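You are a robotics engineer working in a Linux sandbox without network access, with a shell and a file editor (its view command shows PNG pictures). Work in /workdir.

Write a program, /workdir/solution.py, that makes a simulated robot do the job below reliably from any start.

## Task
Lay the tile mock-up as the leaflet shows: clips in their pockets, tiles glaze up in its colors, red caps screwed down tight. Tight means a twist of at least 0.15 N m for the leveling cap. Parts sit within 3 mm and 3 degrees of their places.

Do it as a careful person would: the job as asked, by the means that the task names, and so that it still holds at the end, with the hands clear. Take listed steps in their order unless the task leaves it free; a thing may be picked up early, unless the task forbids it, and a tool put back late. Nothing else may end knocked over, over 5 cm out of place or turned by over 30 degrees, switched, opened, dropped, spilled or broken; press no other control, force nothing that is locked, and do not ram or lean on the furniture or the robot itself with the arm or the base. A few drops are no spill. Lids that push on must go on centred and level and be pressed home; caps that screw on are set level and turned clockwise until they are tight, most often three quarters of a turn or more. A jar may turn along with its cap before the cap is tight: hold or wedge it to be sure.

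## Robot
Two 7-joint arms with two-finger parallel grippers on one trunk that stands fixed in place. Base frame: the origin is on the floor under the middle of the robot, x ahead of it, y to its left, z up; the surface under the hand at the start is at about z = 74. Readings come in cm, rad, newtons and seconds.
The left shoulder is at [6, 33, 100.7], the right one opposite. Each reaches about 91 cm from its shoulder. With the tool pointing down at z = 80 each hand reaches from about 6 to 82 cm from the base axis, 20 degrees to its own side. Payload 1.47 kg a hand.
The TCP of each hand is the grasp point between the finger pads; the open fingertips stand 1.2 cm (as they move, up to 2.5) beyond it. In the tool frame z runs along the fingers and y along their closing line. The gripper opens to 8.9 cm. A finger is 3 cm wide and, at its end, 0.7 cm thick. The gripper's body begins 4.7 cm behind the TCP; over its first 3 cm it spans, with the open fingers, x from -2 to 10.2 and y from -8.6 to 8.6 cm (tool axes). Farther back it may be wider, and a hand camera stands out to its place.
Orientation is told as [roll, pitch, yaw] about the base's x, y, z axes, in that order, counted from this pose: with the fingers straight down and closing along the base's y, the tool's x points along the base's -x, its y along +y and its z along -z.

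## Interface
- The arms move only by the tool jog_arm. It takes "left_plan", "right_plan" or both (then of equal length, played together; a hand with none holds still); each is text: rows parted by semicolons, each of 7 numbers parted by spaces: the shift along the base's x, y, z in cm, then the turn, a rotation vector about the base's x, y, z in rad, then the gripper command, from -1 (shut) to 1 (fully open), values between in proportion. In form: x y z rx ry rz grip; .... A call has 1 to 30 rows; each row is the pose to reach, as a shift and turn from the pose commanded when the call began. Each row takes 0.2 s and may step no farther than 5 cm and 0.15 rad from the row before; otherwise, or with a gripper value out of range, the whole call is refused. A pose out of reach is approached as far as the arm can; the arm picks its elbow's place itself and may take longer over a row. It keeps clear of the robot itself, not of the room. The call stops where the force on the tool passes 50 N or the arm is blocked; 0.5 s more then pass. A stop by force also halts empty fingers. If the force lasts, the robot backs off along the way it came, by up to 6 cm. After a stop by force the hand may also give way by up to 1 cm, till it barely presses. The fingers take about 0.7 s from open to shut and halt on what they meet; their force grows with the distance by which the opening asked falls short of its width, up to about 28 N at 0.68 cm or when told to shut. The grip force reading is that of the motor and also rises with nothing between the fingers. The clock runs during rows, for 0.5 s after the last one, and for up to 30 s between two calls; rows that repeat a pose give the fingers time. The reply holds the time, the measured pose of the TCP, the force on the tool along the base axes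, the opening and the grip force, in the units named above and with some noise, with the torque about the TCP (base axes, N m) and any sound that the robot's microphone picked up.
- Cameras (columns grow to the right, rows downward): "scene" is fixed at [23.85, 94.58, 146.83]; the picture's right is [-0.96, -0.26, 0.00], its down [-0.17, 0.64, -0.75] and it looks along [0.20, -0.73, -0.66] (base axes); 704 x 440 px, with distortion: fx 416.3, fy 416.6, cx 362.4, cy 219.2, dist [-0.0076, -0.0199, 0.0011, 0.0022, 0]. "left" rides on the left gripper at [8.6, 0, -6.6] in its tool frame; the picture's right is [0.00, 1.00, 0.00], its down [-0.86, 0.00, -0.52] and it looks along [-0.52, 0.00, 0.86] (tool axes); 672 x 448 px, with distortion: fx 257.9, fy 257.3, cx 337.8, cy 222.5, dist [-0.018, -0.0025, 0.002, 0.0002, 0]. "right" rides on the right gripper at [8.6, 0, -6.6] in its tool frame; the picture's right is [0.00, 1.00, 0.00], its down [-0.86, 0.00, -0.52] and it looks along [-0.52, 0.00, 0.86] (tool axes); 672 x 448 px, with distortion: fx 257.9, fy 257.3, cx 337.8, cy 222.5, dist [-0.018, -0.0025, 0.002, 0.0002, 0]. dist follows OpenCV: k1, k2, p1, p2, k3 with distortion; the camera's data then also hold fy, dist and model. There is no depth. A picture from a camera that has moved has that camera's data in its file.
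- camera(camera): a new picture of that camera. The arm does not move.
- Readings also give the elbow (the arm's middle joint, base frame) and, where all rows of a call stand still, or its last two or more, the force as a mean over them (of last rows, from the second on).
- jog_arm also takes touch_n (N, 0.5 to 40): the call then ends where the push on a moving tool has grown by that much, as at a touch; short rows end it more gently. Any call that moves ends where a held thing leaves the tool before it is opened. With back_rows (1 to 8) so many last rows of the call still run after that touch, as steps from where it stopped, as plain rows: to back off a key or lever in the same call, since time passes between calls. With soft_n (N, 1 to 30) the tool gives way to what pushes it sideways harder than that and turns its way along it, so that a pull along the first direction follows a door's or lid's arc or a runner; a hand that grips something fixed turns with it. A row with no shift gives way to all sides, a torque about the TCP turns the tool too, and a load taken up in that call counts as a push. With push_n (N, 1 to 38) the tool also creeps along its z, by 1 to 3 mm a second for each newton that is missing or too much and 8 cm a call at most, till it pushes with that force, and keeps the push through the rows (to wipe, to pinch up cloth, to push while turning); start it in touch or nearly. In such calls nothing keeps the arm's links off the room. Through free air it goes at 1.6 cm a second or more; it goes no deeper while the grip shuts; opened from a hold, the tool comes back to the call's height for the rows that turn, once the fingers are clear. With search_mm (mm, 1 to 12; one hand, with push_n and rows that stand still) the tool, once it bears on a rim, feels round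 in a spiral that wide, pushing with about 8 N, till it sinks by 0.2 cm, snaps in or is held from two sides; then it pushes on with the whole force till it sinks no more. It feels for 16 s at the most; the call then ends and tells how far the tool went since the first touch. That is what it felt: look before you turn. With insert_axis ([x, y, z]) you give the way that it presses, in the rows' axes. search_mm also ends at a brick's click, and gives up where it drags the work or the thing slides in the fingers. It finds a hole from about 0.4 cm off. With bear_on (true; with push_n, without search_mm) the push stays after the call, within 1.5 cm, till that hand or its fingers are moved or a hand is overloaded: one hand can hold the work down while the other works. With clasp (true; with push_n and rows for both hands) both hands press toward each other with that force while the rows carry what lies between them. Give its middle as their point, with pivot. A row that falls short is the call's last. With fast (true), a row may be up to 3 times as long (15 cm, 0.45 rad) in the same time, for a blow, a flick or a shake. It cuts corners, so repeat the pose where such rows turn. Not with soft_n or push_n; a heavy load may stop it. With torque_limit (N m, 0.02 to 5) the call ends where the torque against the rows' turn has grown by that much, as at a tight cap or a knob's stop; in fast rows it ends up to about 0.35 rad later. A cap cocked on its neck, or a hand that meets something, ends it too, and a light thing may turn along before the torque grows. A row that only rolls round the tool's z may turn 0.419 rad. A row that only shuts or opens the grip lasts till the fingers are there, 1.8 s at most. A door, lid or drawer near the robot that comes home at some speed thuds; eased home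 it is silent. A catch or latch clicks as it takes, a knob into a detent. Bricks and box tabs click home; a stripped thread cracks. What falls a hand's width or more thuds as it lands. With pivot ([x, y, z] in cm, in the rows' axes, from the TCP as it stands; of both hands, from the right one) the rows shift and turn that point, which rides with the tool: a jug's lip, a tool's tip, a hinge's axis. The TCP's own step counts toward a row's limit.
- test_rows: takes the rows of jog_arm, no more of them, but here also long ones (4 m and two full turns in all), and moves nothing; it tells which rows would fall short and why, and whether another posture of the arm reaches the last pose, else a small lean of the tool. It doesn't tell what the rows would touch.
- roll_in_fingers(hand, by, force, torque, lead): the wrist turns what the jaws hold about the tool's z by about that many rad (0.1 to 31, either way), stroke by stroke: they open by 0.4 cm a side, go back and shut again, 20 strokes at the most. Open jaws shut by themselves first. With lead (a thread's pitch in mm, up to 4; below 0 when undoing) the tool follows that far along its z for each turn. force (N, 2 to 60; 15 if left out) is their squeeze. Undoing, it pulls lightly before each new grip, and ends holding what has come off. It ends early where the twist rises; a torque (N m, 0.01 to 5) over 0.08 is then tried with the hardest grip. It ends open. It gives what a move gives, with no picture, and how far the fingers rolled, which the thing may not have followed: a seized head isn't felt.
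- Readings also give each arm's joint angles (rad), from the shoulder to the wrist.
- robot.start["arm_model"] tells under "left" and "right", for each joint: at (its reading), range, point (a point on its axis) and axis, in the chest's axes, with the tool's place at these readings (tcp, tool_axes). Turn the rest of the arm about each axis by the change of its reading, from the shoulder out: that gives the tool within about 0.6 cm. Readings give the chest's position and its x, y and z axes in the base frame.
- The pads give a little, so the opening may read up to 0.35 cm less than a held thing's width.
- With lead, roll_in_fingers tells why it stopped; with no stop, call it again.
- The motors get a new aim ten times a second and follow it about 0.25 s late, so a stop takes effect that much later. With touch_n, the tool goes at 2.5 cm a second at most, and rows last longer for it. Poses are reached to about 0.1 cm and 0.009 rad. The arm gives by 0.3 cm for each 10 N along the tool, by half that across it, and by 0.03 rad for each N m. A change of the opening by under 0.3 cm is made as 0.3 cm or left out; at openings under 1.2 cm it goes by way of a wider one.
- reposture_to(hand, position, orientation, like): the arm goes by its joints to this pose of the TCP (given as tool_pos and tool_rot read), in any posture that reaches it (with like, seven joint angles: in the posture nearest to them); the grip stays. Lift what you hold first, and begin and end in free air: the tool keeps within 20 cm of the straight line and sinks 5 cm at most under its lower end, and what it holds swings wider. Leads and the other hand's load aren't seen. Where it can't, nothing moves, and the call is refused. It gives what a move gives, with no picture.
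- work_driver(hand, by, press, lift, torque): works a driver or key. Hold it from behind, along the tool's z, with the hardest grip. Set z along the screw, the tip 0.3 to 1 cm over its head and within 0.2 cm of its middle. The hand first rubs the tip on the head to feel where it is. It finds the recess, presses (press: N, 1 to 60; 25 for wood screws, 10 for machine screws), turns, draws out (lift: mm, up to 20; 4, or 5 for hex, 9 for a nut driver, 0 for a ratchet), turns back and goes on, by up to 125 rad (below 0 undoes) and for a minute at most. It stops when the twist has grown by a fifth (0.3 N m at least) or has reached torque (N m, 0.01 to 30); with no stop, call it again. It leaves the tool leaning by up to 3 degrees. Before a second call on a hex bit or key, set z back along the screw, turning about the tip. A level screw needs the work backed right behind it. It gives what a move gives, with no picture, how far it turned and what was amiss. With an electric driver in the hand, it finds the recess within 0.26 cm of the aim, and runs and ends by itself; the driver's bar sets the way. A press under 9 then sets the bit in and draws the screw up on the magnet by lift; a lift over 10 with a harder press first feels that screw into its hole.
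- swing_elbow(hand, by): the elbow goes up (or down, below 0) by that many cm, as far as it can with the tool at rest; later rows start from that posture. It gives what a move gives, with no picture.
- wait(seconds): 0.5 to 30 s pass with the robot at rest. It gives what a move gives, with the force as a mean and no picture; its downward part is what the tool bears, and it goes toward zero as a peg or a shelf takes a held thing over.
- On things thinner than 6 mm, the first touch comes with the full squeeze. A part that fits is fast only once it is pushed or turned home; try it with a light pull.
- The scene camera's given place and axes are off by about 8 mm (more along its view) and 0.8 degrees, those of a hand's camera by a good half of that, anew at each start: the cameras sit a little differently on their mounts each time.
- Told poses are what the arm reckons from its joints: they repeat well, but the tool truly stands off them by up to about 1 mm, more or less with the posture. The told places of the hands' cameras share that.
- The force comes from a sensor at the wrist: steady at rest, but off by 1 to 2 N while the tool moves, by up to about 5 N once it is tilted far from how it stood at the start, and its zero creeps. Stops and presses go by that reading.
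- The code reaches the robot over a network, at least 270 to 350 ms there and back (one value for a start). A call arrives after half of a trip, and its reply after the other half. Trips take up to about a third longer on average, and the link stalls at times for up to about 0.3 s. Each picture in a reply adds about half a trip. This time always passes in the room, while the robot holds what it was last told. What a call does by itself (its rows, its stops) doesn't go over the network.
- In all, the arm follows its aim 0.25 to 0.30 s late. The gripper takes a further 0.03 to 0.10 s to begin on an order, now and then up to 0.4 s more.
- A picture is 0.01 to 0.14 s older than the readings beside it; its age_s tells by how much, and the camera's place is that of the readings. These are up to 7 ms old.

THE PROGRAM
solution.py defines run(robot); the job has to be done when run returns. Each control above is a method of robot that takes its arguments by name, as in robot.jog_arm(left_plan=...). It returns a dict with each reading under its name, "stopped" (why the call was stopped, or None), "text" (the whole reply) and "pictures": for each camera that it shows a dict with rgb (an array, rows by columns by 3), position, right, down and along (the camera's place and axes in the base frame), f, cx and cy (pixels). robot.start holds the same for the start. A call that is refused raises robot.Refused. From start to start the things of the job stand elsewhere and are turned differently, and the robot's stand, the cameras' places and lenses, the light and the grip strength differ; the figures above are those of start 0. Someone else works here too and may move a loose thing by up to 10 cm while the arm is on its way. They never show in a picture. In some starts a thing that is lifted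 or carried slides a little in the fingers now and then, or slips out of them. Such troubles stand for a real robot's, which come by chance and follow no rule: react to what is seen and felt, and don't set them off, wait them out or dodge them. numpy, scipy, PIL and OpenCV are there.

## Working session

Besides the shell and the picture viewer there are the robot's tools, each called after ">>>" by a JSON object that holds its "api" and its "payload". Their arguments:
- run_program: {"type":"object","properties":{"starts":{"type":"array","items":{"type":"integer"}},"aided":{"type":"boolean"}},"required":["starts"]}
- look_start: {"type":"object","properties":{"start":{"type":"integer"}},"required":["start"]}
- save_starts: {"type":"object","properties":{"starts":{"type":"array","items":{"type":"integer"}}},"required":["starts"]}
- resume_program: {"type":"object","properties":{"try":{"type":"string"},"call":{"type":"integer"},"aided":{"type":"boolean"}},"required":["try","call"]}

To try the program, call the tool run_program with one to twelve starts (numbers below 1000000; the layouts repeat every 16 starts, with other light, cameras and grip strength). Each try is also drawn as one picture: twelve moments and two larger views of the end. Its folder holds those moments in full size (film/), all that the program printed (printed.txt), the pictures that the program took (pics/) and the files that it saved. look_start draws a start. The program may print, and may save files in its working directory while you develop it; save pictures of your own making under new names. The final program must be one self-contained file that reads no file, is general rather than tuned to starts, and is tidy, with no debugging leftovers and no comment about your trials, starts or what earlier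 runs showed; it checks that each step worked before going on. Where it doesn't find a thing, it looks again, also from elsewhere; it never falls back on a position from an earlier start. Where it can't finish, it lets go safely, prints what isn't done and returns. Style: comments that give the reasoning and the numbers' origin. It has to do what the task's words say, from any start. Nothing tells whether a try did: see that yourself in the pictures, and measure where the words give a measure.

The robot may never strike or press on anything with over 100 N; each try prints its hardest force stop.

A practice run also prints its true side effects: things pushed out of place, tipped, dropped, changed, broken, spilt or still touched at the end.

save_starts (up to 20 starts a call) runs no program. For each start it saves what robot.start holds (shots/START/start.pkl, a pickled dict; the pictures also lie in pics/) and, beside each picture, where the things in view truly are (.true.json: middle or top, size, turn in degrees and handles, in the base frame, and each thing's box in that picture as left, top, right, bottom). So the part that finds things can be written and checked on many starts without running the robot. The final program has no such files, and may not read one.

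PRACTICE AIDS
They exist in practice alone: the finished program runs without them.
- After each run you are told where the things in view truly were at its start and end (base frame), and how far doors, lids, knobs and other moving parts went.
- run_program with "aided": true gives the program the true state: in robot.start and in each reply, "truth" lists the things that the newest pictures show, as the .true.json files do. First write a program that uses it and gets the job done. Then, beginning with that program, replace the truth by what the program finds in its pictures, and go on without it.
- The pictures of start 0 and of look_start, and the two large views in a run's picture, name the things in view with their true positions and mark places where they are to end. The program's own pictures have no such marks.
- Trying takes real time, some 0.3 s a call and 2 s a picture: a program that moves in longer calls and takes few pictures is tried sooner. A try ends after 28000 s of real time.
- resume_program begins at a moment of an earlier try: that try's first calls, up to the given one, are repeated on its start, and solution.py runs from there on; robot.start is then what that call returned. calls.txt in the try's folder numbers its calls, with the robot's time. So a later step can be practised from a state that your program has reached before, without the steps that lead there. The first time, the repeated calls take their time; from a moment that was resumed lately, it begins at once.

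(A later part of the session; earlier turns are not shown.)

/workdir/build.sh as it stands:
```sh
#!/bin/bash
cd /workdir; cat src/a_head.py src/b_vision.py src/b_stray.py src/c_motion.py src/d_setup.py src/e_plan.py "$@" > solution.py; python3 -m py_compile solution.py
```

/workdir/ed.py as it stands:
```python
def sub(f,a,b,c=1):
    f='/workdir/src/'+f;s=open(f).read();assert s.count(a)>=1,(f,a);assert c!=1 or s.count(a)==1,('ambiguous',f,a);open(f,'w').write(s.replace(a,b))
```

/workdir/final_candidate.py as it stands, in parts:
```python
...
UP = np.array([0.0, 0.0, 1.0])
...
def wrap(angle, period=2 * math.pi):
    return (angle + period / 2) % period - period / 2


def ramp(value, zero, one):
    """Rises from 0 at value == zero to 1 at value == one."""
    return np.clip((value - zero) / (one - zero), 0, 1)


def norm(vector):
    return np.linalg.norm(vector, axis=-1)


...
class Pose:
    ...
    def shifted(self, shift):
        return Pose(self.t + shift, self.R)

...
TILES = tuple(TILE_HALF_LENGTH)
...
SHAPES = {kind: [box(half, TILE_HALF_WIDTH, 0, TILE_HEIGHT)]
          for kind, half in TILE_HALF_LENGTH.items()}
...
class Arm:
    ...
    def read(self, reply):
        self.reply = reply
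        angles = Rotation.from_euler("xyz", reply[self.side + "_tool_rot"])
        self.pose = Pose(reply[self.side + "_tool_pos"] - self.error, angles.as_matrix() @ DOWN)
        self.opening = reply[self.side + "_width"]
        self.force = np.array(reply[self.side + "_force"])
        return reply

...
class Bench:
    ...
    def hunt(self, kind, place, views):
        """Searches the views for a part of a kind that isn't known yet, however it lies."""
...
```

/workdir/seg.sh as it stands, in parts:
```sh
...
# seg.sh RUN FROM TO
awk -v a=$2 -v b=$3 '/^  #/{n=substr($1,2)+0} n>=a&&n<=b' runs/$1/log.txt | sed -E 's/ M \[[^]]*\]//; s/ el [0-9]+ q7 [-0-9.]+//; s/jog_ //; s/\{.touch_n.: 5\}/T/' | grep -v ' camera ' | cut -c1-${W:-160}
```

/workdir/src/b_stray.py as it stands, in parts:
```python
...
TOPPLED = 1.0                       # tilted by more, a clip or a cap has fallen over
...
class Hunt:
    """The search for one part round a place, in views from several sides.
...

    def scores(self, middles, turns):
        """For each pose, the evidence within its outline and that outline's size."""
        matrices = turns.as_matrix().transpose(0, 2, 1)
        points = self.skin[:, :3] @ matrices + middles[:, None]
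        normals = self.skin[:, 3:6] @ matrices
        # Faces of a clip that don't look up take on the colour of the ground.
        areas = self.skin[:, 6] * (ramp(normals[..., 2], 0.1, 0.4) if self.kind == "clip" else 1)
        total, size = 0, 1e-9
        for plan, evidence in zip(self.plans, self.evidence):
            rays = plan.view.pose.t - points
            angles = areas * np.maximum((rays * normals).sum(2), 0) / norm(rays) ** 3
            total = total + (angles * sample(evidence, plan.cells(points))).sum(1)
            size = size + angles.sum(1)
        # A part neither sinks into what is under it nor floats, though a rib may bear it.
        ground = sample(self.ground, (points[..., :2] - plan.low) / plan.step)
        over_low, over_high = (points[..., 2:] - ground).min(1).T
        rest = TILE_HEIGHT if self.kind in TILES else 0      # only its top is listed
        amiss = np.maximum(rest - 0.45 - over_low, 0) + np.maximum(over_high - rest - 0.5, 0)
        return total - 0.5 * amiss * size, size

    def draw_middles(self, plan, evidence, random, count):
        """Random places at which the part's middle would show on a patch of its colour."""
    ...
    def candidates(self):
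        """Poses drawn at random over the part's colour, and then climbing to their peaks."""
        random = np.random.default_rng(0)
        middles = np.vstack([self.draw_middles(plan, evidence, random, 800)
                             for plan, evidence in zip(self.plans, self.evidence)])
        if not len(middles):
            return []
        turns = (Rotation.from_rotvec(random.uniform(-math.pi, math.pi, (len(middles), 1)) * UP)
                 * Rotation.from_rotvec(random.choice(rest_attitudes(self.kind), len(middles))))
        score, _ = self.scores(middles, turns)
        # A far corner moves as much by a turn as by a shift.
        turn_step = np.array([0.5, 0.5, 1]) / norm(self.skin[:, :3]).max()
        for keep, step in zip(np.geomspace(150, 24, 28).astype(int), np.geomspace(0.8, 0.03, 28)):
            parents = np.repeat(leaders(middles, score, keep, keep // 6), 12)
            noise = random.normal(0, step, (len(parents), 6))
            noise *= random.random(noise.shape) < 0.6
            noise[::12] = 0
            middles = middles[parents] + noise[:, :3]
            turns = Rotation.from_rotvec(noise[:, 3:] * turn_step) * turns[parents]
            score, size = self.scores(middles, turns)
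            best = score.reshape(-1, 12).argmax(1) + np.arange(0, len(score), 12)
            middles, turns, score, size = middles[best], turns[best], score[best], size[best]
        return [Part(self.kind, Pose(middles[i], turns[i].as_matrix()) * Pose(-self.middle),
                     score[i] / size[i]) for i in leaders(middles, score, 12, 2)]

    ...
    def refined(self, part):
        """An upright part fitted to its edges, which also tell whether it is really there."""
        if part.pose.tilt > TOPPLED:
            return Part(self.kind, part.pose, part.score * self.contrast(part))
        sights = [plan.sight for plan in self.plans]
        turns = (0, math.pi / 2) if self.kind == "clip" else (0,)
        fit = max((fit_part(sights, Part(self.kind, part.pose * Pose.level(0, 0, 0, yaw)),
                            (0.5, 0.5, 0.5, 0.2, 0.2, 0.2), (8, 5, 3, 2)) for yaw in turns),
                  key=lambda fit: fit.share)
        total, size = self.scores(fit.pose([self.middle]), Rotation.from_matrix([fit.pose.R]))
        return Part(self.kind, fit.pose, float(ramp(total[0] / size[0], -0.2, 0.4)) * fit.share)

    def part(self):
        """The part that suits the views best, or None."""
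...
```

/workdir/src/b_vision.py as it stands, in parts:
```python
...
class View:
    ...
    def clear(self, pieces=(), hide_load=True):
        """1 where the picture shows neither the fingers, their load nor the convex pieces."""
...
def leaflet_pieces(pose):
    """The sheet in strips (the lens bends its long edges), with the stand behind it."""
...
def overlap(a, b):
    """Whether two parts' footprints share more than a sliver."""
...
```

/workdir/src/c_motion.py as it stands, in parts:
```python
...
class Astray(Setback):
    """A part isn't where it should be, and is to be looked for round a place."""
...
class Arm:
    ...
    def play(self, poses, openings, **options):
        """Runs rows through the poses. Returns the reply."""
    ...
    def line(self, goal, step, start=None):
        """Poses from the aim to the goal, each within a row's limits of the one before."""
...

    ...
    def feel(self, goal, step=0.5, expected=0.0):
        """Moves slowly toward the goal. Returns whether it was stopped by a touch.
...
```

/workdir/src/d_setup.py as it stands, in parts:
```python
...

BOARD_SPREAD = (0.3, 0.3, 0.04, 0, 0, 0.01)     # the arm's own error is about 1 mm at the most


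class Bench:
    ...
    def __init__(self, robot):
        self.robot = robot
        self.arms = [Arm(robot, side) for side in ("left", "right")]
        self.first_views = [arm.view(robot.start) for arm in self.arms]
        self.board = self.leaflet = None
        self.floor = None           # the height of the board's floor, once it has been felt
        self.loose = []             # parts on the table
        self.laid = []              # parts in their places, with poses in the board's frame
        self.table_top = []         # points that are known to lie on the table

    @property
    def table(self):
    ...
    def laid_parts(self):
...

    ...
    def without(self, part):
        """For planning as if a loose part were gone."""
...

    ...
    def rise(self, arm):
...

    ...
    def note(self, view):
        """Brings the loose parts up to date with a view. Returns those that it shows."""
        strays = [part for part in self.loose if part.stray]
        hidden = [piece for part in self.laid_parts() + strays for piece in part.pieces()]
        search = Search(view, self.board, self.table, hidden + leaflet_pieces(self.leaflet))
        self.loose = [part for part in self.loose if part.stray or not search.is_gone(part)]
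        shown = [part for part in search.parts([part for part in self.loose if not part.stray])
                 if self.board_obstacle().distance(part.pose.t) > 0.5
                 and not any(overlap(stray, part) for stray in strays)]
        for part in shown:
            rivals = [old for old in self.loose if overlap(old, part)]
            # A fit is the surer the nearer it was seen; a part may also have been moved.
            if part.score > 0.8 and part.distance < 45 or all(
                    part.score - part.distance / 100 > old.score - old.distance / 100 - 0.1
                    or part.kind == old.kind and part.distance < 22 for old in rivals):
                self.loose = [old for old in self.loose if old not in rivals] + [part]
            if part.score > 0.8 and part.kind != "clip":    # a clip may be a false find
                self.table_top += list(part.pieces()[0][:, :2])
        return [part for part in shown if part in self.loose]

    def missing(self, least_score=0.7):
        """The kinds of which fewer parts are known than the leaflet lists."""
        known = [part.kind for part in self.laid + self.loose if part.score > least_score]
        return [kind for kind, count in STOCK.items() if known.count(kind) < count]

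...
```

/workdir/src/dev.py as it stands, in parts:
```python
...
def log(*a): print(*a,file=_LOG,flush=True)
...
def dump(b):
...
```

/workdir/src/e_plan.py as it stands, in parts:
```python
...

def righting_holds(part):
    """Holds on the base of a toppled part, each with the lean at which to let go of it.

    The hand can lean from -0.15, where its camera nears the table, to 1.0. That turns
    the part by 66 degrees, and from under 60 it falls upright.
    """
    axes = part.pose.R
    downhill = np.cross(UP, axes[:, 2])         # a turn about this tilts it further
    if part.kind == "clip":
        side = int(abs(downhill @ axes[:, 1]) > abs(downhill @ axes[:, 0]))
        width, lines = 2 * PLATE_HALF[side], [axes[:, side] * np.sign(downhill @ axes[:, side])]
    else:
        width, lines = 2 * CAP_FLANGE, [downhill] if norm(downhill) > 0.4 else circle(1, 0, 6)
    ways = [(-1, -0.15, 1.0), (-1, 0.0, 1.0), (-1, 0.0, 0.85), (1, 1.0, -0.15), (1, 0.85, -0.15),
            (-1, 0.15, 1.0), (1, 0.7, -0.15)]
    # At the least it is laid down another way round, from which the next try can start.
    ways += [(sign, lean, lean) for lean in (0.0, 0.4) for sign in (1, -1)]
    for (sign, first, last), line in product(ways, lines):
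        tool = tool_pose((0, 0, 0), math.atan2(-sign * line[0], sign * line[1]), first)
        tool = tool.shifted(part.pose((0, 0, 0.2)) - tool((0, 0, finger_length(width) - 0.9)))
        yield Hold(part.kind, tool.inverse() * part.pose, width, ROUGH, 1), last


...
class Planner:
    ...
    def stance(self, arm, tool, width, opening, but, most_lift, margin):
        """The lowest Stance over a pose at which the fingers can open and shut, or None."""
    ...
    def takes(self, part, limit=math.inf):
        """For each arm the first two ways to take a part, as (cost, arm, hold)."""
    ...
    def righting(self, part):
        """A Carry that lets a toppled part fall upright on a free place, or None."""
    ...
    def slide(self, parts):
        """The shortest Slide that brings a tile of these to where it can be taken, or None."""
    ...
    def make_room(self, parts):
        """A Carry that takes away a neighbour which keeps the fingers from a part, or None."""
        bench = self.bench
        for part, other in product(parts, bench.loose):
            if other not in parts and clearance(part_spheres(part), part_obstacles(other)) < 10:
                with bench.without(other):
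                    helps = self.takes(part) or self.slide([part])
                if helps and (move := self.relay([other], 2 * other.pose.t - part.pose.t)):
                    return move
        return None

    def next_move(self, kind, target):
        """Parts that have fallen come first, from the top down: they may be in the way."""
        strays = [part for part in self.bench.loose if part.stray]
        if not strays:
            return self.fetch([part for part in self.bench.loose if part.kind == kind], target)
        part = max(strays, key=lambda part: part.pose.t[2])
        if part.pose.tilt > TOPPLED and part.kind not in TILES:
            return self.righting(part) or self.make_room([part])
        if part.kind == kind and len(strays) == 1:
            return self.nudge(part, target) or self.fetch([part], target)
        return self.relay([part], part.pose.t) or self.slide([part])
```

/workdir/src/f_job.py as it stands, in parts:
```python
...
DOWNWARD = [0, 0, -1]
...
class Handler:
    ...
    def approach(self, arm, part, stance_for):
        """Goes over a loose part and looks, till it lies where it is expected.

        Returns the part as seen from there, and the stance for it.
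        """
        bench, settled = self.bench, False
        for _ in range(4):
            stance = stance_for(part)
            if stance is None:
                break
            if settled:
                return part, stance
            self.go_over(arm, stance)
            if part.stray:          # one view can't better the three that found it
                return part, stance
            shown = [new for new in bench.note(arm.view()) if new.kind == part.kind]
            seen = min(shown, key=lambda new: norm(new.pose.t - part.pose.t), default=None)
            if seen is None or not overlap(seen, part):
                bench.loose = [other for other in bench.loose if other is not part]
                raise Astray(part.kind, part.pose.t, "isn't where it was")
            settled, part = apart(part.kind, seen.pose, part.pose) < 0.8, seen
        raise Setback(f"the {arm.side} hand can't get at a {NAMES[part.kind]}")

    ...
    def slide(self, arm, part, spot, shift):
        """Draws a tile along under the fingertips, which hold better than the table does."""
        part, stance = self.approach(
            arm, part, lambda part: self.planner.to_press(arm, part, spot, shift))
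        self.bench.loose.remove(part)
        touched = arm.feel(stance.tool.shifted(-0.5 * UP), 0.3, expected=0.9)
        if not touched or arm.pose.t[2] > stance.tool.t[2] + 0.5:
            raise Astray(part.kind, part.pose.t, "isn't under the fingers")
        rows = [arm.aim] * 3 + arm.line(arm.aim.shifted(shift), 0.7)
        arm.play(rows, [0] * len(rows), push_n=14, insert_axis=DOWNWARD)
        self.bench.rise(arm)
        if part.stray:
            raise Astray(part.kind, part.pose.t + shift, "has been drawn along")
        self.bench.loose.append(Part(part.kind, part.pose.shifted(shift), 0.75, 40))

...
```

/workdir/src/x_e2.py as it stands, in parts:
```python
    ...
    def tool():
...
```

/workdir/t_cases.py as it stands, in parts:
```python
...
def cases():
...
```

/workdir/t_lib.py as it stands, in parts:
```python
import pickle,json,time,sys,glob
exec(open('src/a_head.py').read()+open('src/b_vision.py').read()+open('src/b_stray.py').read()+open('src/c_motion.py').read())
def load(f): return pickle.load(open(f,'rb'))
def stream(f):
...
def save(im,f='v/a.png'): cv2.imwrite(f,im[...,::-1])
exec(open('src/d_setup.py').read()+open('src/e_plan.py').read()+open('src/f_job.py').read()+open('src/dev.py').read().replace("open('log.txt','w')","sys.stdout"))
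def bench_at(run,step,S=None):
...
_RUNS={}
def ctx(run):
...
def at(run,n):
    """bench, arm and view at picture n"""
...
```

```bash
cd /workdir; cat > t_h2.py <<'E'
from t_cases import *
import t_lib,os
t_lib.log=lambda *a:None
def cases2():
    yield from cases()
    for run in('033_start14','033_start17','033_start3','033_start2','033_start5','033_start15','033_start4','033_start16'):
        L=open(f'runs/{run}/log.txt').read().split('\n');k=0
        for i,l in enumerate(L):
            if l.startswith('LOOKOVER') and not l.endswith('None') and ('sabotaged' in L[i-1] or run[-2:]=='14' and i<460 and ('64.3 -18' in l or '59.8 -21' in l or '34.8' in l or '46.  -37' in l or '46.   59' in l) or "doesn't show" in L[i-1] and run[-2:] in('16','t3')):
                ns=[int(x.split()[0][1:]) for x in L[i:i+16] if ' camera ' in x][:3];pl=np.array([float(x) for x in l.split('[')[1].split(']')[0].split()])
                yield run,l.split()[-1],ns,pl
extra={};out={}
for run,kind,ns,pl in cases2():
    if len(t_lib._RUNS)>1: t_lib._RUNS.clear()
    V=[at(run,n) for n in ns];b=V[0][0];views=[v for _,_,v in V];S,_=ctx(run)
    known=[p for p in b.loose if not p.stray]+b.laid_parts()+extra.setdefault(run,[]);t0=time.time()
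    H=Hunt(kind,pl,views,b.board,known,leaflet_pieces(b.leaflet));c=H.candidates();R=[H.refined(p) for p in c];p=max(R,key=lambda p:p.score,default=None)
    T=[t for n in ns for t in S[n][2]['truth'] if 'board' not in t['name']]
    if p:
        mid=p.pose((0,0,max(q[:,2].max() for q in SHAPES[kind])/2));t=min(T,key=lambda t:norm(t['centre']-mid))
        out[run,ns[1]]='%s s%.2f err%.1f tilt %.0f/%d'%(kind,p.score,norm(t['centre']-mid),math.degrees(p.pose.tilt),t['tilt'])
        if p.score>.45 and run<'03': extra[run].append(p)
    else: out[run,ns[1]]='None'
pickle.dump(out,open(sys.argv[1],'wb'))
if len(sys.argv)>2:
    old=load(sys.argv[2])
    for k in out: print(k[0][1:3]+k[0][9:],k[1],old[k],'|',out[k].split(' ',1)[-1])
E
time python3 t_h2.py h0.pkl
python3 - <<'E'
from ed import sub
sub('b_stray.py','''    def scores(self, middles, turns):
        """For each pose, the evidence within its outline and that outline's size."""''','''    def scores(self, middles, turns, evidences):
        """For each pose, the evidence within its outline and that outline's size."""''')
sub('b_stray.py','''        for plan, evidence in zip(self.plans, self.evidence):
            rays = plan''','''        for plan, evidence in zip(self.plans, evidences):
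            rays = plan''')
sub('b_stray.py','''        random = np.random.default_rng(0)
        middles = np.vstack([self.draw_middles(plan, evidence, random, 800)
                             for plan, evidence in zip(self.plans, self.evidence)])''','''        random = np.random.default_rng(0)
        # A toppled clip shows as lines 4 mm wide. They are fattened while the steps are long.
        fat = [cv2.dilate(evidence, np.ones((5, 5))) for evidence in self.evidence]
        rough = fat if self.kind == "clip" else self.evidence
        middles = np.vstack([self.draw_middles(plan, evidence, random, 800)
                             for plan, evidence in zip(self.plans, rough)])''')
sub('b_stray.py','''        score, _ = self.scores(middles, turns)''','''        score, _ = self.scores(middles, turns, rough)''')
sub('b_stray.py','''            score, size = self.scores(middles, turns)''','''            score, size = self.scores(middles, turns, rough if step > 0.25 else self.evidence)''')
sub('b_stray.py','''        total, size = self.scores(fit.pose([self.middle]), Rotation.from_matrix([fit.pose.R]))''','''        total, size = self.scores(fit.pose([self.middle]), Rotation.from_matrix([fit.pose.R]),
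                                  self.evidence)''')
E
time python3 t_h2.py h1.pkl h0.pkl | grep clip
```

```text
215 19 clip s1.00 err0.1 tilt 10/10 | s1.00 err0.1 tilt 11/10
215 70 clip s1.00 err0.2 tilt 1/0 | s1.00 err0.2 tilt 0/0
230 14 clip s1.00 err0.1 tilt 11/10 | s1.00 err0.1 tilt 11/10
230 31 clip s1.00 err0.1 tilt 3/0 | s1.00 err0.1 tilt 3/0
230 97 clip s1.00 err0.1 tilt 1/0 | s1.00 err0.1 tilt 1/0
3314 115 clip s0.14 err10.4 tilt 142/0 | s0.19 err0.4 tilt 96/105
3314 196 clip s0.13 err15.7 tilt 54/0 | s0.10 err18.2 tilt 119/0
3314 243 clip s0.64 err0.4 tilt 95/105 | s0.44 err0.4 tilt 96/105
3314 249 clip s0.08 err14.2 tilt 114/0 | s0.63 err0.4 tilt 96/105
3314 313 clip s0.37 err14.2 tilt 28/0 | s0.19 err32.7 tilt 115/0
3317 140 clip s1.00 err0.1 tilt 24/23 | s1.00 err0.1 tilt 24/23
333 117 clip s1.00 err0.1 tilt 2/0 | s1.00 err0.1 tilt 2/0
real	0m41.692s
user	0m40.110s
sys	0m2.354s

real	0m39.581s
user	0m38.818s
sys	0m1.644s
```

```bash
cd /workdir; cat > t_x.py <<'E'
exec(open('t_lib.py').read())
import os
for d in sorted(glob.glob('runs/02[0-9]*')+glob.glob('runs/03[0-2]*')):
    if not os.path.exists(d+'/rec.pkl'): continue
    S=stream(d+'/rec.pkl');o={}
    for n,s in enumerate(S):
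        if s[0]=='camera':
            for t in s[2].get('truth') or []:
                if 'clip' in t['name'] and t['tilt']>40: o.setdefault((tuple(t['centre']),t['tilt']),[]).append(n)
    if o: print(d,os.path.exists(d+'/ctx.pkl'),{k:v[:6] for k,v in o.items()})
E
python3 t_x.py | cut -c1-600
```

```text
(no output)
```

```bash
cd /workdir; python3 - <<'E'
from ed import sub
sub('b_stray.py','ramp(normals[..., 2], 0.1, 0.4)','ramp(normals[..., 2], 0.3, 0.6)')
sub('e_plan.py','''                with bench.without(other):
                    helps = self.takes(part) or self.slide([part])
''','''                with bench.without(other):
                    helps = (self.righting(part) if is_toppled(part)
                             else self.takes(part) or self.slide([part]))
''')
sub('e_plan.py','''        if part.pose.tilt > TOPPLED and part.kind not in TILES:
''','''        if is_toppled(part):
''')
sub('e_plan.py','''def righting_holds(part):''','''def is_toppled(part):
    return part.pose.tilt > TOPPLED and part.kind not in TILES


def righting_holds(part):''')
sub('d_setup.py','''        self.table_top = []         # points that are known to lie on the table
''','''        self.table_top = []         # points that are known to lie on the table
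        self.phantoms = []          # doubtful finds that a closer look hasn't borne out
''')
sub('d_setup.py','''                 and not any(overlap(stray, part) for stray in strays)]
''','''                 and not any(overlap(stray, part) for stray in strays)
                 and (part.score > SURE or not any(overlap(old, part) for old in self.phantoms))]
''')
sub('d_setup.py','''    def missing(self, least_score=0.7):
        """The kinds of which fewer parts are known than the leaflet lists."""
        known = [part.kind for part in self.laid + self.loose if part.score > least_score]''','''    def missing(self):
        """The kinds of which fewer parts are known than the leaflet lists."""
        known = [part.kind for part in self.laid + self.loose if part.score > SURE]''')
sub('d_setup.py','''BOARD_SPREAD = (0.3, 0.3, 0.04, 0, 0, 0.01)     # the arm's own error is about 1 mm at the most
''','''BOARD_SPREAD = (0.3, 0.3, 0.04, 0, 0, 0.01)     # the arm's own error is about 1 mm at the most
SURE = 0.7                          # a patch of paint or of the room's floor scores less
''')
sub('f_job.py','''                bench.loose = [other for other in bench.loose if other is not part]
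''','''                bench.loose = [other for other in bench.loose if other is not part]
                if part.score <= SURE:
                    bench.phantoms.append(part)
''')
sub('f_job.py','''        touched = arm.feel(stance.tool.shifted(-0.5 * UP), 0.3, expected=0.9)
        if not touched or arm.pose.t[2] > stance.tool.t[2] + 0.5:
            raise Astray(part.kind, part.pose.t, "isn't under the fingers")
        rows = [arm.aim] * 3 + arm.line(arm.aim.shifted(shift), 0.7)
        arm.play(rows, [0] * len(rows), push_n=14, insert_axis=DOWNWARD)
        self.bench.rise(arm)
        if part.stray:
            raise Astray(part.kind, part.pose.t + shift, "has been drawn along")
''','''        # Beside the tile, the fingers would meet the table 1 cm lower.
        touched = arm.feel(stance.tool.shifted(-0.9 * UP), 0.3, expected=1.3)
        if not touched or arm.pose.t[2] > stance.tool.t[2] + 0.5:
            raise Astray(part.kind, part.pose.t, "isn't under the fingers")
        if part.stray:
            # 5 mm of the arm's give make 15 N, and let up when the tile drops into its cell.
            start, push = arm.aim.shifted(-0.5 * UP), {}
        else:
            start, push = arm.aim, {"push_n": 14, "insert_axis": DOWNWARD}
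        rows = [start] * 3 + [row.shifted(start.t - arm.aim.t)
                              for row in arm.line(arm.aim.shifted(shift), 0.7)]
        arm.play(rows, [0] * len(rows), **push)
        self.bench.rise(arm)
        if part.stray:
            raise Astray(part.kind, part.pose.t + shift, "has been drawn along")
''')
E
grep -n "missing(" src/*.py; python3 t_h2.py h1.pkl h0.pkl | grep "clip\|cap"; sed -n '/    def play/,/    def feel/p' src/c_motion.py; cat embed.py src/x_e6.py
```

```text
src/d_setup.py:256:    def missing(self):
src/d_setup.py:264:            if not set(kinds) & set(self.missing()):
src/d_setup.py:345:            while other in self.missing() and self.hunt(other, place, views):
src/x_job.py:47:_wrap(Bench,'set_up',after=lambda r,s:log('SETUP',fp(s.board),fparts(s.loose),s.missing()))
src/x_survey.py:6:        print(len(b.loose),b.missing(),round(b.table,2))
215 19 clip s1.00 err0.1 tilt 10/10 | s1.00 err0.1 tilt 10/10
215 36 cap s0.74 err18.6 tilt 103/0 | s0.74 err18.6 tilt 103/0
215 70 clip s1.00 err0.2 tilt 1/0 | s1.00 err0.2 tilt 0/0
215 120 cap s0.85 err4.0 tilt 105/10 | s0.85 err4.0 tilt 105/10
227 47 cap s0.92 err6.7 tilt 173/0 | s0.92 err6.7 tilt 173/0
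227 64 cap s0.97 err0.1 tilt 19/19 | s0.97 err0.1 tilt 19/19
227 96 cap s1.00 err17.5 tilt 0/0 | s1.00 err17.5 tilt 0/0
230 14 clip s1.00 err0.1 tilt 11/10 | s1.00 err0.1 tilt 11/10
230 31 clip s1.00 err0.1 tilt 3/0 | s1.00 err0.1 tilt 3/0
230 97 clip s1.00 err0.1 tilt 1/0 | s1.00 err0.1 tilt 1/0
3314 115 clip s0.14 err10.4 tilt 142/0 | s0.65 err0.1 tilt 105/105
3314 196 clip s0.13 err15.7 tilt 54/0 | s0.15 err19.4 tilt 55/0
3314 243 clip s0.64 err0.4 tilt 95/105 | s0.10 err0.4 tilt 107/105
3314 249 clip s0.08 err14.2 tilt 114/0 | s0.73 err0.1 tilt 105/105
3314 313 clip s0.37 err14.2 tilt 28/0 | s0.20 err25.9 tilt 143/0
3317 140 clip s1.00 err0.1 tilt 24/23 | s1.00 err0.1 tilt 24/23
3317 406 cap s0.99 err1.7 tilt 0/0 | s0.99 err1.7 tilt 0/0
3317 441 cap s0.95 err3.5 tilt 0/0 | s0.95 err3.5 tilt 0/0
333 117 clip s1.00 err0.1 tilt 2/0 | s1.00 err0.1 tilt 2/0
332 370 cap s1.00 err0.2 tilt 0/0 | s1.00 err0.2 tilt 0/0
332 395 cap s0.86 err5.9 tilt 105/0 | s0.86 err5.9 tilt 105/0
335 326 cap s0.98 err1.6 tilt 0/0 | s0.98 err1.6 tilt 0/0
335 366 cap s0.96 err0.1 tilt 0/0 | s0.96 err0.1 tilt 0/0
3315 368 cap s0.99 err1.6 tilt 0/0 | s0.99 err1.6 tilt 0/0
3315 394 cap s0.96 err3.3 tilt 1/0 | s0.96 err3.3 tilt 1/0
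334 400 cap s0.97 err1.6 tilt 0/0 | s0.97 err1.6 tilt 0/0
334 423 cap s0.95 err0.1 tilt 0/0 | s0.95 err0.1 tilt 0/0
    def play(self, poses, openings, **options):
        """Runs rows through the poses. Returns the reply."""
        rows = []
        for pose, opening in zip(poses, openings):
            grip = np.clip(2 * opening / FULL_OPENING - 1, -1, 1)
            row = (*(pose.t - self.aim.t), *turn_vector(pose.R @ self.aim.R.T), grip)
            rows.append(" ".join(f"{value:.4f}" for value in row))
        reply = self.call(self.robot.jog_arm, **{self.side + "_plan": ";".join(rows)}, **options)
        self.asked_opening = openings[-1]
        # Where a call ends early or falls short, the robot counts on from where it is.
        arrived = not reply["stopped"] and self.is_at(poses[-1]) and "push_n" not in options
        self.aim = poses[-1] if arrived else self.pose
        return reply

    def is_at(self, pose):
        """Within about twice what the joints' steps leave over."""
        return (norm(pose.t - self.pose.t) < 0.25
                and norm(turn_vector(pose.R @ self.pose.R.T)) < 0.018)

    def line(self, goal, step, start=None):
        """Poses from the aim to the goal, each within a row's limits of the one before."""
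        start = start or self.aim
        shift, rotation = goal.t - start.t, turn_vector(goal.R @ start.R.T)
        count = max(1, math.ceil(norm(shift) / step), math.ceil(norm(rotation) / 0.146))
        return [Pose(start.t + shift * k, turn(rotation * k) @ start.R)
                for k in np.arange(1, count + 1) / count]

    def follow(self, poses, opening=None, exact=True):
        """Moves through free air."""
        opening = self.asked_opening if opening is None else opening
        ahead = list(poses)
        while ahead:
            # 20 rows keep a call's turn under half a turn, where a rotation vector wraps.
            rows = [row for start, goal in zip([self.aim] + ahead, ahead)
                    for row in self.line(goal, 4.5, start)]
            rows, ahead = rows[:20], rows[20:]
            stopped = self.play(rows, [opening] * len(rows))["stopped"]
            self.check_load()
            if stopped:
                raise Setback(f"{self.side} arm stopped: {stopped}")
        if exact and not self.is_at(poses[-1]):
            rows = self.line(poses[-1], 3)[:20]
            self.play(rows, [opening] * len(rows))
            self.check_load()
            if not self.is_at(poses[-1]):
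                raise Short(f"{self.side} arm falls short of {poses[-1].t.round(1)}")

    def move(self, goal, opening=None, step=3.0):
        self.follow(self.line(goal, step), opening)

    def feel(self, goal, step=0.5, expected=0.0):
# embed.py state.pkl -> src/x_state.py
import sys,base64,pickle
open('src/x_state.py','w').write('import base64 as _b64\nSTATE=_pk.loads(_b64.b64decode(%r))\n'%base64.b64encode(open(sys.argv[1],'rb').read()))
def experiment(job):
    b=job.bench;arm=b.arms[1]
    arm.load=HOLDS['clip'][0];arm.asked_opening=0
    def rp(tool,like):
        try: arm.read(arm.robot.reposture_to(hand='right',position=tool.t.tolist(),like=list(map(float,like)),orientation=Rotation.from_matrix(tool.R @ DOWN).as_euler("xyz").tolist()));arm.aim=arm.pose
        except arm.robot.Refused as e: log('no',e)
        log('Q',np.round(like,2),'->',arm.reply['right_joint angles'])
    Q=lambda:np.array(arm.reply['right_joint angles'])
    tool=arm.twisted(np.r_[47,-55,104.3],0.2);b.head_for(arm,tool);log(Q())
    nat=np.array([-.49,0,0,1.75,0,1.3,-.2])
    for k in (.6,.4,.5,1): rp(tool,Q()+k*(nat-Q()))
    raise KeyboardInterrupt
_r2=run
def run(robot):
    try: _r2(robot)
    except KeyboardInterrupt: pass
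```

```bash
cd /workdir; python3 - <<'E'
from ed import sub
sub('f_job.py','''        rows = [start] * 3 + [row.shifted(start.t - arm.aim.t)
                              for row in arm.line(arm.aim.shifted(shift), 0.7)]
''','''        rows = [start] * 3 + arm.line(start.shifted(shift), 0.7, start)
''')
E
./build.sh src/f_job.py; awk 'length>100' solution.py | wc -l; python3 -m pyflakes solution.py 2>&1 | head; cp solution.py final_candidate.py; ./build.sh src/f_job.py src/dev.py src/x_job.py src/x_sab.py; python3 -c "exec(open('solution.py').read())"; rm -f log.txt
```

```text
0
python3.13: No module named pyflakes
```

>>> {"api": "run_program", "payload": {"starts": [2,3,6,14,16,29], "aided": true}}

```text
start 2: the program ran to its end; ended at 1270 s after 478 calls; force stops 0; side effects: none; picture: runs/034_start2/film.png
truly, at the start (base frame, cm): mock-up board middle [51.2, 8.6, 74.9], turned -92.0 degrees; half tile middle [58.6, -29.5, 74.5], turned 90.0 degrees; wall tile middle [52.6, 47.4, 74.5], turned -82.0 degrees; half tile middle [38.3, -42.3, 74.5], turned -166.0 degrees; wall tile middle [60.4, 33.0, 74.5], turned 0.0 degrees; wall tile middle [39.5, 42.8, 74.5], turned 2.0 degrees; half tile middle [54.1, -42.3, 74.5], turned -5.0 degrees; wall tile middle [42.2, 33.7, 74.5], turned 14.0 degrees; half tile middle [72.6, -18.4, 74.5], turned 156.0 degrees; wall tile middle [67.7, 44.2, 74.5], turned -176.0 degrees; wall tile middle [40.5, 55.6, 74.5], turned -77.0 degrees; leveling clip middle [47.0, -18.8, 75.9], turned 149.0 degrees; leveling clip middle [57.0, -17.9, 75.9], turned 123.0 degrees; leveling clip middle [32.6, -15.1, 75.9], turned -160.0 degrees; leveling clip middle [69.4, -43.0, 75.9], turned 16.0 degrees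; leveling cap middle [32.9, -6.8, 75.3], turned 26.0 degrees
truly, at the end (base frame, cm): mock-up board middle [51.2, 8.6, 74.9], turned -92.0 degrees; half tile middle [48.7, -3.0, 75.9], turned 88.0 degrees; wall tile middle [43.3, 1.2, 75.9], turned 89.0 degrees; half tile middle [59.7, -3.2, 75.9], turned -91.0 degrees; wall tile middle [60.1, 8.4, 75.9], turned -91.0 degrees; wall tile middle [49.0, 8.7, 75.9], turned -91.0 degrees; half tile middle [49.3, 20.4, 75.9], turned 89.0 degrees; wall tile middle [43.8, 16.6, 75.9], turned -91.0 degrees; half tile middle [60.3, 20.0, 75.9], turned 89.0 degrees; wall tile middle [54.3, 0.8, 75.9], turned 89.0 degrees; wall tile middle [54.7, 16.3, 75.9], turned 89.0 degrees; leveling clip middle [46.6, 20.4, 77.0], turned -93.0 degrees; leveling clip middle [46.1, 4.8, 77.0], turned -92.0 degrees; leveling clip middle [56.9, -3.1, 77.0], turned 88.0 degrees; leveling clip middle [57.3, 12.3, 77.0], turned 88.0 degrees; leveling cap middle [46.6, 20.4, 77.7], turned -61.0 degrees
The mock-up is laid: 4 clips, 10 tiles, 4 caps tight.

start 3: the program ran to its end; ended at 1135 s after 419 calls; force stops 0; side effects: none; picture: runs/034_start3/film.png
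truly, at the start (base frame, cm): mock-up board middle [47.4, 15.0, 74.9], turned -90.0 degrees; half tile middle [67.2, -10.4, 74.5], turned 120.0 degrees; wall tile middle [59.6, 59.8, 74.5], turned 44.0 degrees; half tile middle [41.8, -22.0, 74.5], turned -134.0 degrees; wall tile middle [59.1, 39.1, 74.5], turned -5.0 degrees; wall tile middle [39.1, 48.9, 74.5], turned 4.0 degrees; half tile middle [64.2, -35.9, 74.5], turned -160.0 degrees; wall tile middle [38.2, 39.6, 74.5], turned 12.0 degrees; half tile middle [84.5, -14.9, 74.5], turned -30.0 degrees; wall tile middle [66.3, 47.5, 74.5], turned 2.0 degrees; wall tile middle [43.0, 63.7, 74.5], turned -14.0 degrees; leveling clip middle [43.4, -13.3, 75.9], turned -82.0 degrees; leveling clip middle [52.5, -20.4, 75.9], turned 37.0 degrees; leveling clip middle [57.6, -12.4, 75.9], turned 63.0 degrees; leveling clip middle [65.1, 5.5, 75.9], turned -69.0 degrees; leveling cap middle [34.4, -31.9, 75.3], turned -147.0 degrees
truly, at the end (base frame, cm): mock-up board middle [47.4, 15.0, 74.9], turned -90.0 degrees; half tile middle [56.2, 26.6, 75.9], turned 90.0 degrees; wall tile middle [50.7, 22.8, 75.9], turned -90.0 degrees; half tile middle [56.3, 3.4, 75.9], turned -91.0 degrees; wall tile middle [56.3, 15.0, 75.9], turned -90.0 degrees; wall tile middle [45.2, 15.1, 75.9], turned -90.0 degrees; half tile middle [45.3, 26.6, 75.9], turned -89.0 degrees; wall tile middle [39.8, 22.7, 75.9], turned -89.0 degrees; half tile middle [45.3, 3.4, 75.9], turned -90.0 degrees; wall tile middle [50.7, 7.2, 75.9], turned -90.0 degrees; wall tile middle [39.8, 7.2, 75.9], turned -89.0 degrees; leveling clip middle [42.5, 11.1, 77.0], turned -92.0 degrees; leveling clip middle [42.5, 26.6, 77.0], turned 88.0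 degrees; leveling clip middle [53.5, 3.4, 77.0], turned 88.0 degrees; leveling clip middle [53.5, 18.9, 77.0], turned -92.0 degrees; leveling cap middle [42.5, 11.1, 77.7], turned -52.0 degrees
The mock-up is laid: 4 clips, 10 tiles, 4 caps tight.

start 6: the program ran to its end; ended at 1091 s after 418 calls; force stops 0; side effects: none; picture: runs/034_start6/film.png
truly, at the start (base frame, cm): mock-up board middle [59.3, 14.7, 74.9], turned -88.0 degrees; half tile middle [47.7, -14.3, 74.5], turned 16.0 degrees; wall tile middle [62.9, 61.2, 74.5], turned -100.0 degrees; half tile middle [82.9, -18.0, 74.5], turned 97.0 degrees; wall tile middle [66.5, 41.4, 74.5], turned -1.0 degrees; wall tile middle [49.5, 47.4, 74.5], turned 12.0 degrees; half tile middle [61.9, -36.1, 74.5], turned 149.0 degrees; wall tile middle [49.6, 37.7, 74.5], turned -4.0 degrees; half tile middle [69.7, -13.4, 74.5], turned -152.0 degrees; wall tile middle [76.5, 55.8, 74.5], turned -133.0 degrees; wall tile middle [49.0, 58.9, 74.5], turned 21.0 degrees; leveling clip middle [58.0, -9.3, 75.9], turned 32.0 degrees; leveling clip middle [76.1, -21.9, 75.9], turned 144.0 degrees; leveling clip middle [49.8, -24.2, 75.9], turned 25.0 degrees; leveling clip middle [46.3, -7.3, 75.9], turned -177.0 degrees; leveling cap middle [42.3, -30.1, 75.3], turned -12.0 degrees
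truly, at the end (base frame, cm): mock-up board middle [59.3, 14.7, 74.9], turned -88.0 degrees; half tile middle [67.9, 26.5, 75.9], turned 92.0 degrees; wall tile middle [52.0, 6.8, 75.9], turned 92.0 degrees; half tile middle [56.8, 26.3, 75.9], turned 92.0 degrees; wall tile middle [62.4, 22.5, 75.9], turned -88.0 degrees; wall tile middle [57.2, 14.6, 75.9], turned -88.0 degrees; half tile middle [68.5, 3.5, 75.9], turned 92.0 degrees; wall tile middle [62.9, 7.1, 75.9], turned -88.0 degrees; half tile middle [57.6, 3.1, 75.9], turned -88.0 degrees; wall tile middle [51.5, 22.3, 75.9], turned 93.0 degrees; wall tile middle [68.2, 15.0, 75.9], turned -88.0 degrees; leveling clip middle [65.8, 3.3, 77.0], turned 90.0 degrees; leveling clip middle [54.1, 26.2, 77.0], turned -90.0 degrees; leveling clip middle [54.6, 10.7, 77.0], turned 90.0 degrees; leveling clip middle [65.3, 18.8, 77.0], turned 90.0 degrees; leveling cap middle [54.6, 10.7, 77.7], turned 65.0 degrees
The mock-up is laid: 4 clips, 10 tiles, 4 caps tight.

start 14: the program ran to its end; ended at 1306 s after 503 calls; force stops 0; side effects: none; picture: runs/034_start14/film.png
truly, at the start (base frame, cm): mock-up board middle [62.1, 9.7, 74.9], turned 89.0 degrees; half tile middle [71.7, -21.9, 74.5], turned 8.0 degrees; wall tile middle [68.0, 51.5, 74.5], turned 0.0 degrees; half tile middle [43.9, -13.9, 74.5], turned -174.0 degrees; wall tile middle [79.4, 36.6, 74.5], turned 138.0 degrees; wall tile middle [64.0, 39.0, 74.5], turned -82.0 degrees; half tile middle [85.2, -36.5, 74.5], turned 74.0 degrees; wall tile middle [51.3, 40.1, 74.5], turned 94.0 degrees; half tile middle [76.0, -40.9, 74.5], turned -11.0 degrees; wall tile middle [65.4, 62.3, 74.5], turned 41.0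 degrees; wall tile middle [48.5, 59.6, 74.5], turned 149.0 degrees; leveling clip middle [52.2, -29.0, 75.9], turned -61.0 degrees; leveling clip middle [61.3, -39.3, 75.9], turned -144.0 degrees; leveling clip middle [62.4, -26.0, 75.9], turned 69.0 degrees; leveling clip middle [52.9, -35.4, 75.9], turned 118.0 degrees; leveling cap middle [53.3, -14.8, 75.3], turned 124.0 degrees
truly, at the end (base frame, cm): mock-up board middle [62.1, 9.6, 74.9], turned 89.0 degrees; half tile middle [64.3, 21.2, 75.9], turned -91.0 degrees; wall tile middle [53.2, 9.7, 75.9], turned -90.0 degrees; half tile middle [53.4, 21.3, 75.9], turned -91.0 degrees; wall tile middle [69.8, 17.3, 75.9], turned 89.0 degrees; wall tile middle [58.8, 17.5, 75.9], turned 90.0 degrees; half tile middle [64.0, -2.1, 75.9], turned 89.0 degrees; wall tile middle [69.6, 1.8, 75.9], turned -90.0 degrees; half tile middle [53.0, -1.8, 75.9], turned -91.0 degrees; wall tile middle [64.2, 9.6, 75.9], turned -90.0 degrees; wall tile middle [58.6, 2.0, 75.9], turned 90.0 degrees; leveling clip middle [66.8, -2.0, 77.0], turned 87.0 degrees; leveling clip middle [56.1, 21.3, 77.0], turned -93.0 degrees; leveling clip middle [67.0, 13.5, 77.0], turned -91.0 degrees; leveling clip middle [55.9, 5.9, 77.0], turned -92.0 degrees; leveling cap middle [56.1, 21.3, 77.7], turned -155.0 degrees
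The mock-up is laid: 4 clips, 10 tiles, 4 caps tight.

start 16: the program ran to its end; ended at 1060 s after 407 calls; force stops 1, the hardest at 50 N; side effects: none; picture: runs/034_start16/film.png
truly, at the start (base frame, cm): mock-up board middle [44.7, 6.7, 74.9], turned -89.0 degrees; half tile middle [51.2, -47.1, 74.5], turned 1.0 degrees; wall tile middle [62.9, 49.0, 74.5], turned -100.0 degrees; half tile middle [28.9, -16.6, 74.5], turned -144.0 degrees; wall tile middle [54.2, 29.5, 74.5], turned -5.0 degrees; wall tile middle [48.3, 41.2, 74.5], turned -3.0 degrees; half tile middle [65.0, -24.1, 74.5], turned -54.0 degrees; wall tile middle [33.1, 28.9, 74.5], turned 3.0 degrees; half tile middle [65.2, -34.2, 74.5], turned -161.0 degrees; wall tile middle [30.6, 42.0, 74.5], turned -178.0 degrees; wall tile middle [40.3, 57.2, 74.5], turned 92.0 degrees; leveling clip middle [42.0, -19.0, 75.9], turned 171.0 degrees; leveling clip middle [36.2, -24.8, 75.9], turned 99.0 degrees; leveling clip middle [39.1, -42.5, 75.9], turned -143.0 degrees; leveling clip middle [46.9, -30.1, 75.9], turned -48.0 degrees; leveling cap middle [27.0, -6.6, 75.3], turned 161.0 degrees
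truly, at the end (base frame, cm): mock-up board middle [44.7, 6.7, 74.9], turned -89.0 degrees; half tile middle [42.8, -4.9, 75.9], turned 91.0 degrees; wall tile middle [37.2, -1.2, 75.9], turned 91.0 degrees; half tile middle [53.7, -4.7, 75.9], turned -88.0 degrees; wall tile middle [53.5, 6.9, 75.9], turned -89.0 degrees; wall tile middle [36.9, 14.3, 75.9], turned -88.0 degrees; half tile middle [42.4, 18.3, 75.9], turned -88.0 degrees; wall tile middle [48.1, -1.0, 75.9], turned -89.0 degrees; half tile middle [53.4, 18.4, 75.9], turned -89.0 degrees; wall tile middle [42.6, 6.7, 75.9], turned 91.0 degrees; wall tile middle [47.9, 14.4, 75.9], turned -88.0 degrees; leveling clip middle [39.6, 18.2, 77.0], turned -90.0 degrees; leveling clip middle [39.8, 2.7, 77.0], turned -91.0 degrees; leveling clip middle [50.7, 10.7, 77.0], turned 89.0 degrees; leveling cap middle [39.6, 18.2, 77.7], turned -144.0 degrees; leveling cap middle [39.8, 2.7, 77.7], turned 35.0 degrees
The mock-up is laid: 4 clips, 10 tiles, 4 caps tight.

start 29: the program ran to its end; ended at 1194 s after 456 calls; force stops 0; side effects: none; picture: runs/034_start29/film.png
truly, at the start (base frame, cm): mock-up board middle [55.1, 9.5, 74.9], turned -87.0 degrees; half tile middle [89.4, -22.5, 74.5], turned -56.0 degrees; wall tile middle [80.3, 50.2, 74.5], turned -79.0 degrees; half tile middle [49.1, -28.7, 74.5], turned -153.0 degrees; wall tile middle [67.1, 35.9, 74.5], turned -18.0 degrees; wall tile middle [49.8, 42.8, 74.5], turned 4.0 degrees; half tile middle [74.3, -17.5, 74.5], turned -31.0 degrees; wall tile middle [47.4, 32.1, 74.5], turned -1.0 degrees; half tile middle [62.8, -15.5, 74.5], turned 152.0 degrees; wall tile middle [77.7, 6.6, 74.5], turned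 80.0 degrees; wall tile middle [53.7, 58.1, 74.5], turned 41.0 degrees; leveling clip middle [62.9, -29.2, 75.9], turned 169.0 degrees; leveling clip middle [77.7, -41.5, 75.9], turned -175.0 degrees; leveling clip middle [49.8, -36.5, 75.9], turned 59.0 degrees; leveling clip middle [77.2, -9.2, 75.9], turned 163.0 degrees; leveling cap middle [49.4, -18.6, 75.3], turned 44.0 degrees
truly, at the end (base frame, cm): mock-up board middle [55.1, 9.5, 74.9], turned -87.0 degrees; half tile middle [53.6, -2.3, 75.9], turned -87.0 degrees; wall tile middle [48.0, 1.3, 75.9], turned -86.0 degrees; half tile middle [52.3, 21.0, 75.9], turned -86.0 degrees; wall tile middle [58.0, 17.4, 75.9], turned -86.0 degrees; wall tile middle [52.9, 9.4, 75.9], turned 94.0 degrees; half tile middle [64.7, -1.5, 75.9], turned 94.0 degrees; wall tile middle [58.9, 2.0, 75.9], turned -86.0 degrees; half tile middle [63.3, 21.6, 75.9], turned 93.0 degrees; wall tile middle [47.1, 16.7, 75.9], turned 94.0 degrees; wall tile middle [64.0, 10.1, 75.9], turned -86.0 degrees; leveling clip middle [61.9, -1.7, 77.0], turned -88.0 degrees; leveling clip middle [61.0, 13.8, 77.0], turned -88.0 degrees; leveling clip middle [49.5, 20.8, 77.0], turned 92.0 degrees; leveling clip middle [50.5, 5.3, 77.0], turned -88.0 degrees; leveling cap middle [61.9, -1.7, 77.7], turned 96.0 degrees
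The mock-up is laid: 4 clips, 10 tiles, 4 caps tight.
```

```bash
cd /workdir; head -c 300 solution.py; echo; grep -c SABOTAGE runs/034*/log.txt; grep -n -m1 -B3 "stops so far" runs/034_start16/log.txt | sed -E 's/ M \[[^]]*\]//; s/ el [0-9]+ q7 [-0-9.]+//' | cut -c1-330; for d in runs/034_*; do echo "== $d"; grep "^SETBACK" $d/log.txt | grep -v sabotaged | sed -E 's/ in .*//; s/SETBACK [A-Za-z]* //' | sort | uniq -c | tr '\n' ';' | tr -s ' '; echo; done
```

```text
"""Lay the tile mock-up as its leaflet shows: clips, four rows of tiles, caps.

Lengths are in cm, angles in rad, forces in N, and places in the base frame unless said
otherwise. The file runs from the things' shapes over seeing and moving to the job itself.
"""
import math
from collections import n
runs/034_start14/log.txt:5
runs/034_start16/log.txt:2
runs/034_start2/log.txt:3
runs/034_start29/log.txt:0
runs/034_start3/log.txt:3
runs/034_start6/log.txt:2
474-  #295 576s jog_ l  [37.14, 20.2, 82.37] [0.0, 0.003, 2.746] F [0.3, 0.1, -0.2] w 0.0  
475-   seen te(37.08 15.11 75.55 y-89.3 t1.3) s0.99 STRAY; op0.0 lift0.00 c0.00
476-  #296 579s jog_ l {'touch_n': 5} [37.14, 20.19, 79.18] [0.0, 0.003, 2.747] F [-0.1, -0.3, 0.6] w 0.0 STOP 
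477:  #297 581s jog_ l  [37.08, 19.57, 78.82] [0.002, -0.004, 2.749] F [0.4, -0.7, 0.7] w 0.0 STOP {'stops so far': '1, the hardest at 50 N', 'stopped in row 5 (left hand)': 'the force on the tool passed its limit at 50 N (the readings are from after the stop); the commanded pose is now the measured one'}
== runs/034_start14
 1 a clip has been let fall upright; 1 a clip isn't where it was; 2 a teal tile slipped out of the fingers;
== runs/034_start16
 1 a teal tile doesn't show; 1 a teal tile has been drawn along; 1 a yellow tile doesn't show; 1 a yellow tile has been drawn along;
== runs/034_start2
 1 a cap has been let fall upright; 1 a clip slipped out of the fingers; 1 a teal tile slipped out of the fingers; 1 a white tile doesn't show; 1 a white tile has been drawn along;
== runs/034_start29
 1 a orange tile slipped out of the fingers; 1 a teal tile slipped out of the fingers; 2 a tile isn't over its cell; 1 a white tile isn't where it was; 1 the left hand can't get at a teal tile; 1 the left hand can't get at a white tile;
== runs/034_start3
 1 a teal tile doesn't show; 1 a teal tile has been drawn along; 1 a yellow tile doesn't show; 1 a yellow tile has been drawn along;
== runs/034_start6
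 1 a clip doesn't show; 1 a clip isn't where it was; 1 a teal tile doesn't show; 1 a teal tile has been drawn along; 1 a yellow tile doesn't show; 1 a yellow tile has been drawn along; 1 the left hand can't get at a teal tile;
```

```bash
cd /workdir; ls runs/034_start14; cat runs/034_start14/printed.txt | cut -c1-200 | head -5; python3 - <<'E'
exec(open('t_lib.py').read())
import os
# clip yaw against the board, over time (truth in the pictures' replies)
for d in sorted(glob.glob('runs/034_*')):
    S=stream(d+'/rec.pkl');L=open(d+'/log.txt').read().split('\n')
    marks={int(l.split()[1]):int(l.split('call')[1].split()[0]) for l in L if l.startswith('STEP')}
    out=[]
    for name,n in(('clips in',marks[4]),('tiles in',marks[14]),('end',len(S)-1)):
        Y={}
        for s in S[n-6:n+1]:
            T=s[2].get('truth') or []
            B=[t for t in T if 'board' in t['name']]
            for t in T:
                if B and 'clip' in t['name']: Y[round(t['centre'][0]/5),round(t['centre'][1]/5)]=round(math.degrees(wrap(math.radians(t['yaw']-B[0]['yaw']),math.pi)))
        out.append('%s %s'%(name,[Y[k] for k in sorted(Y)]))
    print(d[5:],*out,sep=' | ')
E
```

```text
calls.txt
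ctx.pkl
film
film.png
log.txt
pics
printed.txt
rec.pkl
solution.py
state0.pkl
state1.pkl
state10.pkl
state11.pkl
state12.pkl
state13.pkl
state14.pkl
state15.pkl
state16.pkl
state17.pkl
state2.pkl
state3.pkl
state4.pkl
state5.pkl
state6.pkl
state7.pkl
state8.pkl
state9.pkl
The mock-up is laid: 4 clips, 10 tiles, 4 caps tight.
034_start14 | clips in [1, 0, 0, 0] | tiles in [0, 1, 0, 0] | end [-1, -2, -2, 0]
034_start16 | clips in [0, 0, 0, 0] | tiles in [-1, 0, 0, 0] | end [-2, -1, -2, -2]
034_start2 | clips in [0, 1, 0, 0] | tiles in [0, 0, 0, 0] | end [0, -1, 0, 0]
034_start29 | clips in [0, 0, 0, 0] | tiles in [0, 0, 0, 0] | end [-1, -1, -1, -1]
034_start3 | clips in [0, 0, 0, 0] | tiles in [0, 0, 0, 0] | end [-2, -2, -2, -2]
034_start6 | clips in [0, 0, 0, 0] | tiles in [0, 0, 0, 0] | end [-2, -2, -2, -2]
```

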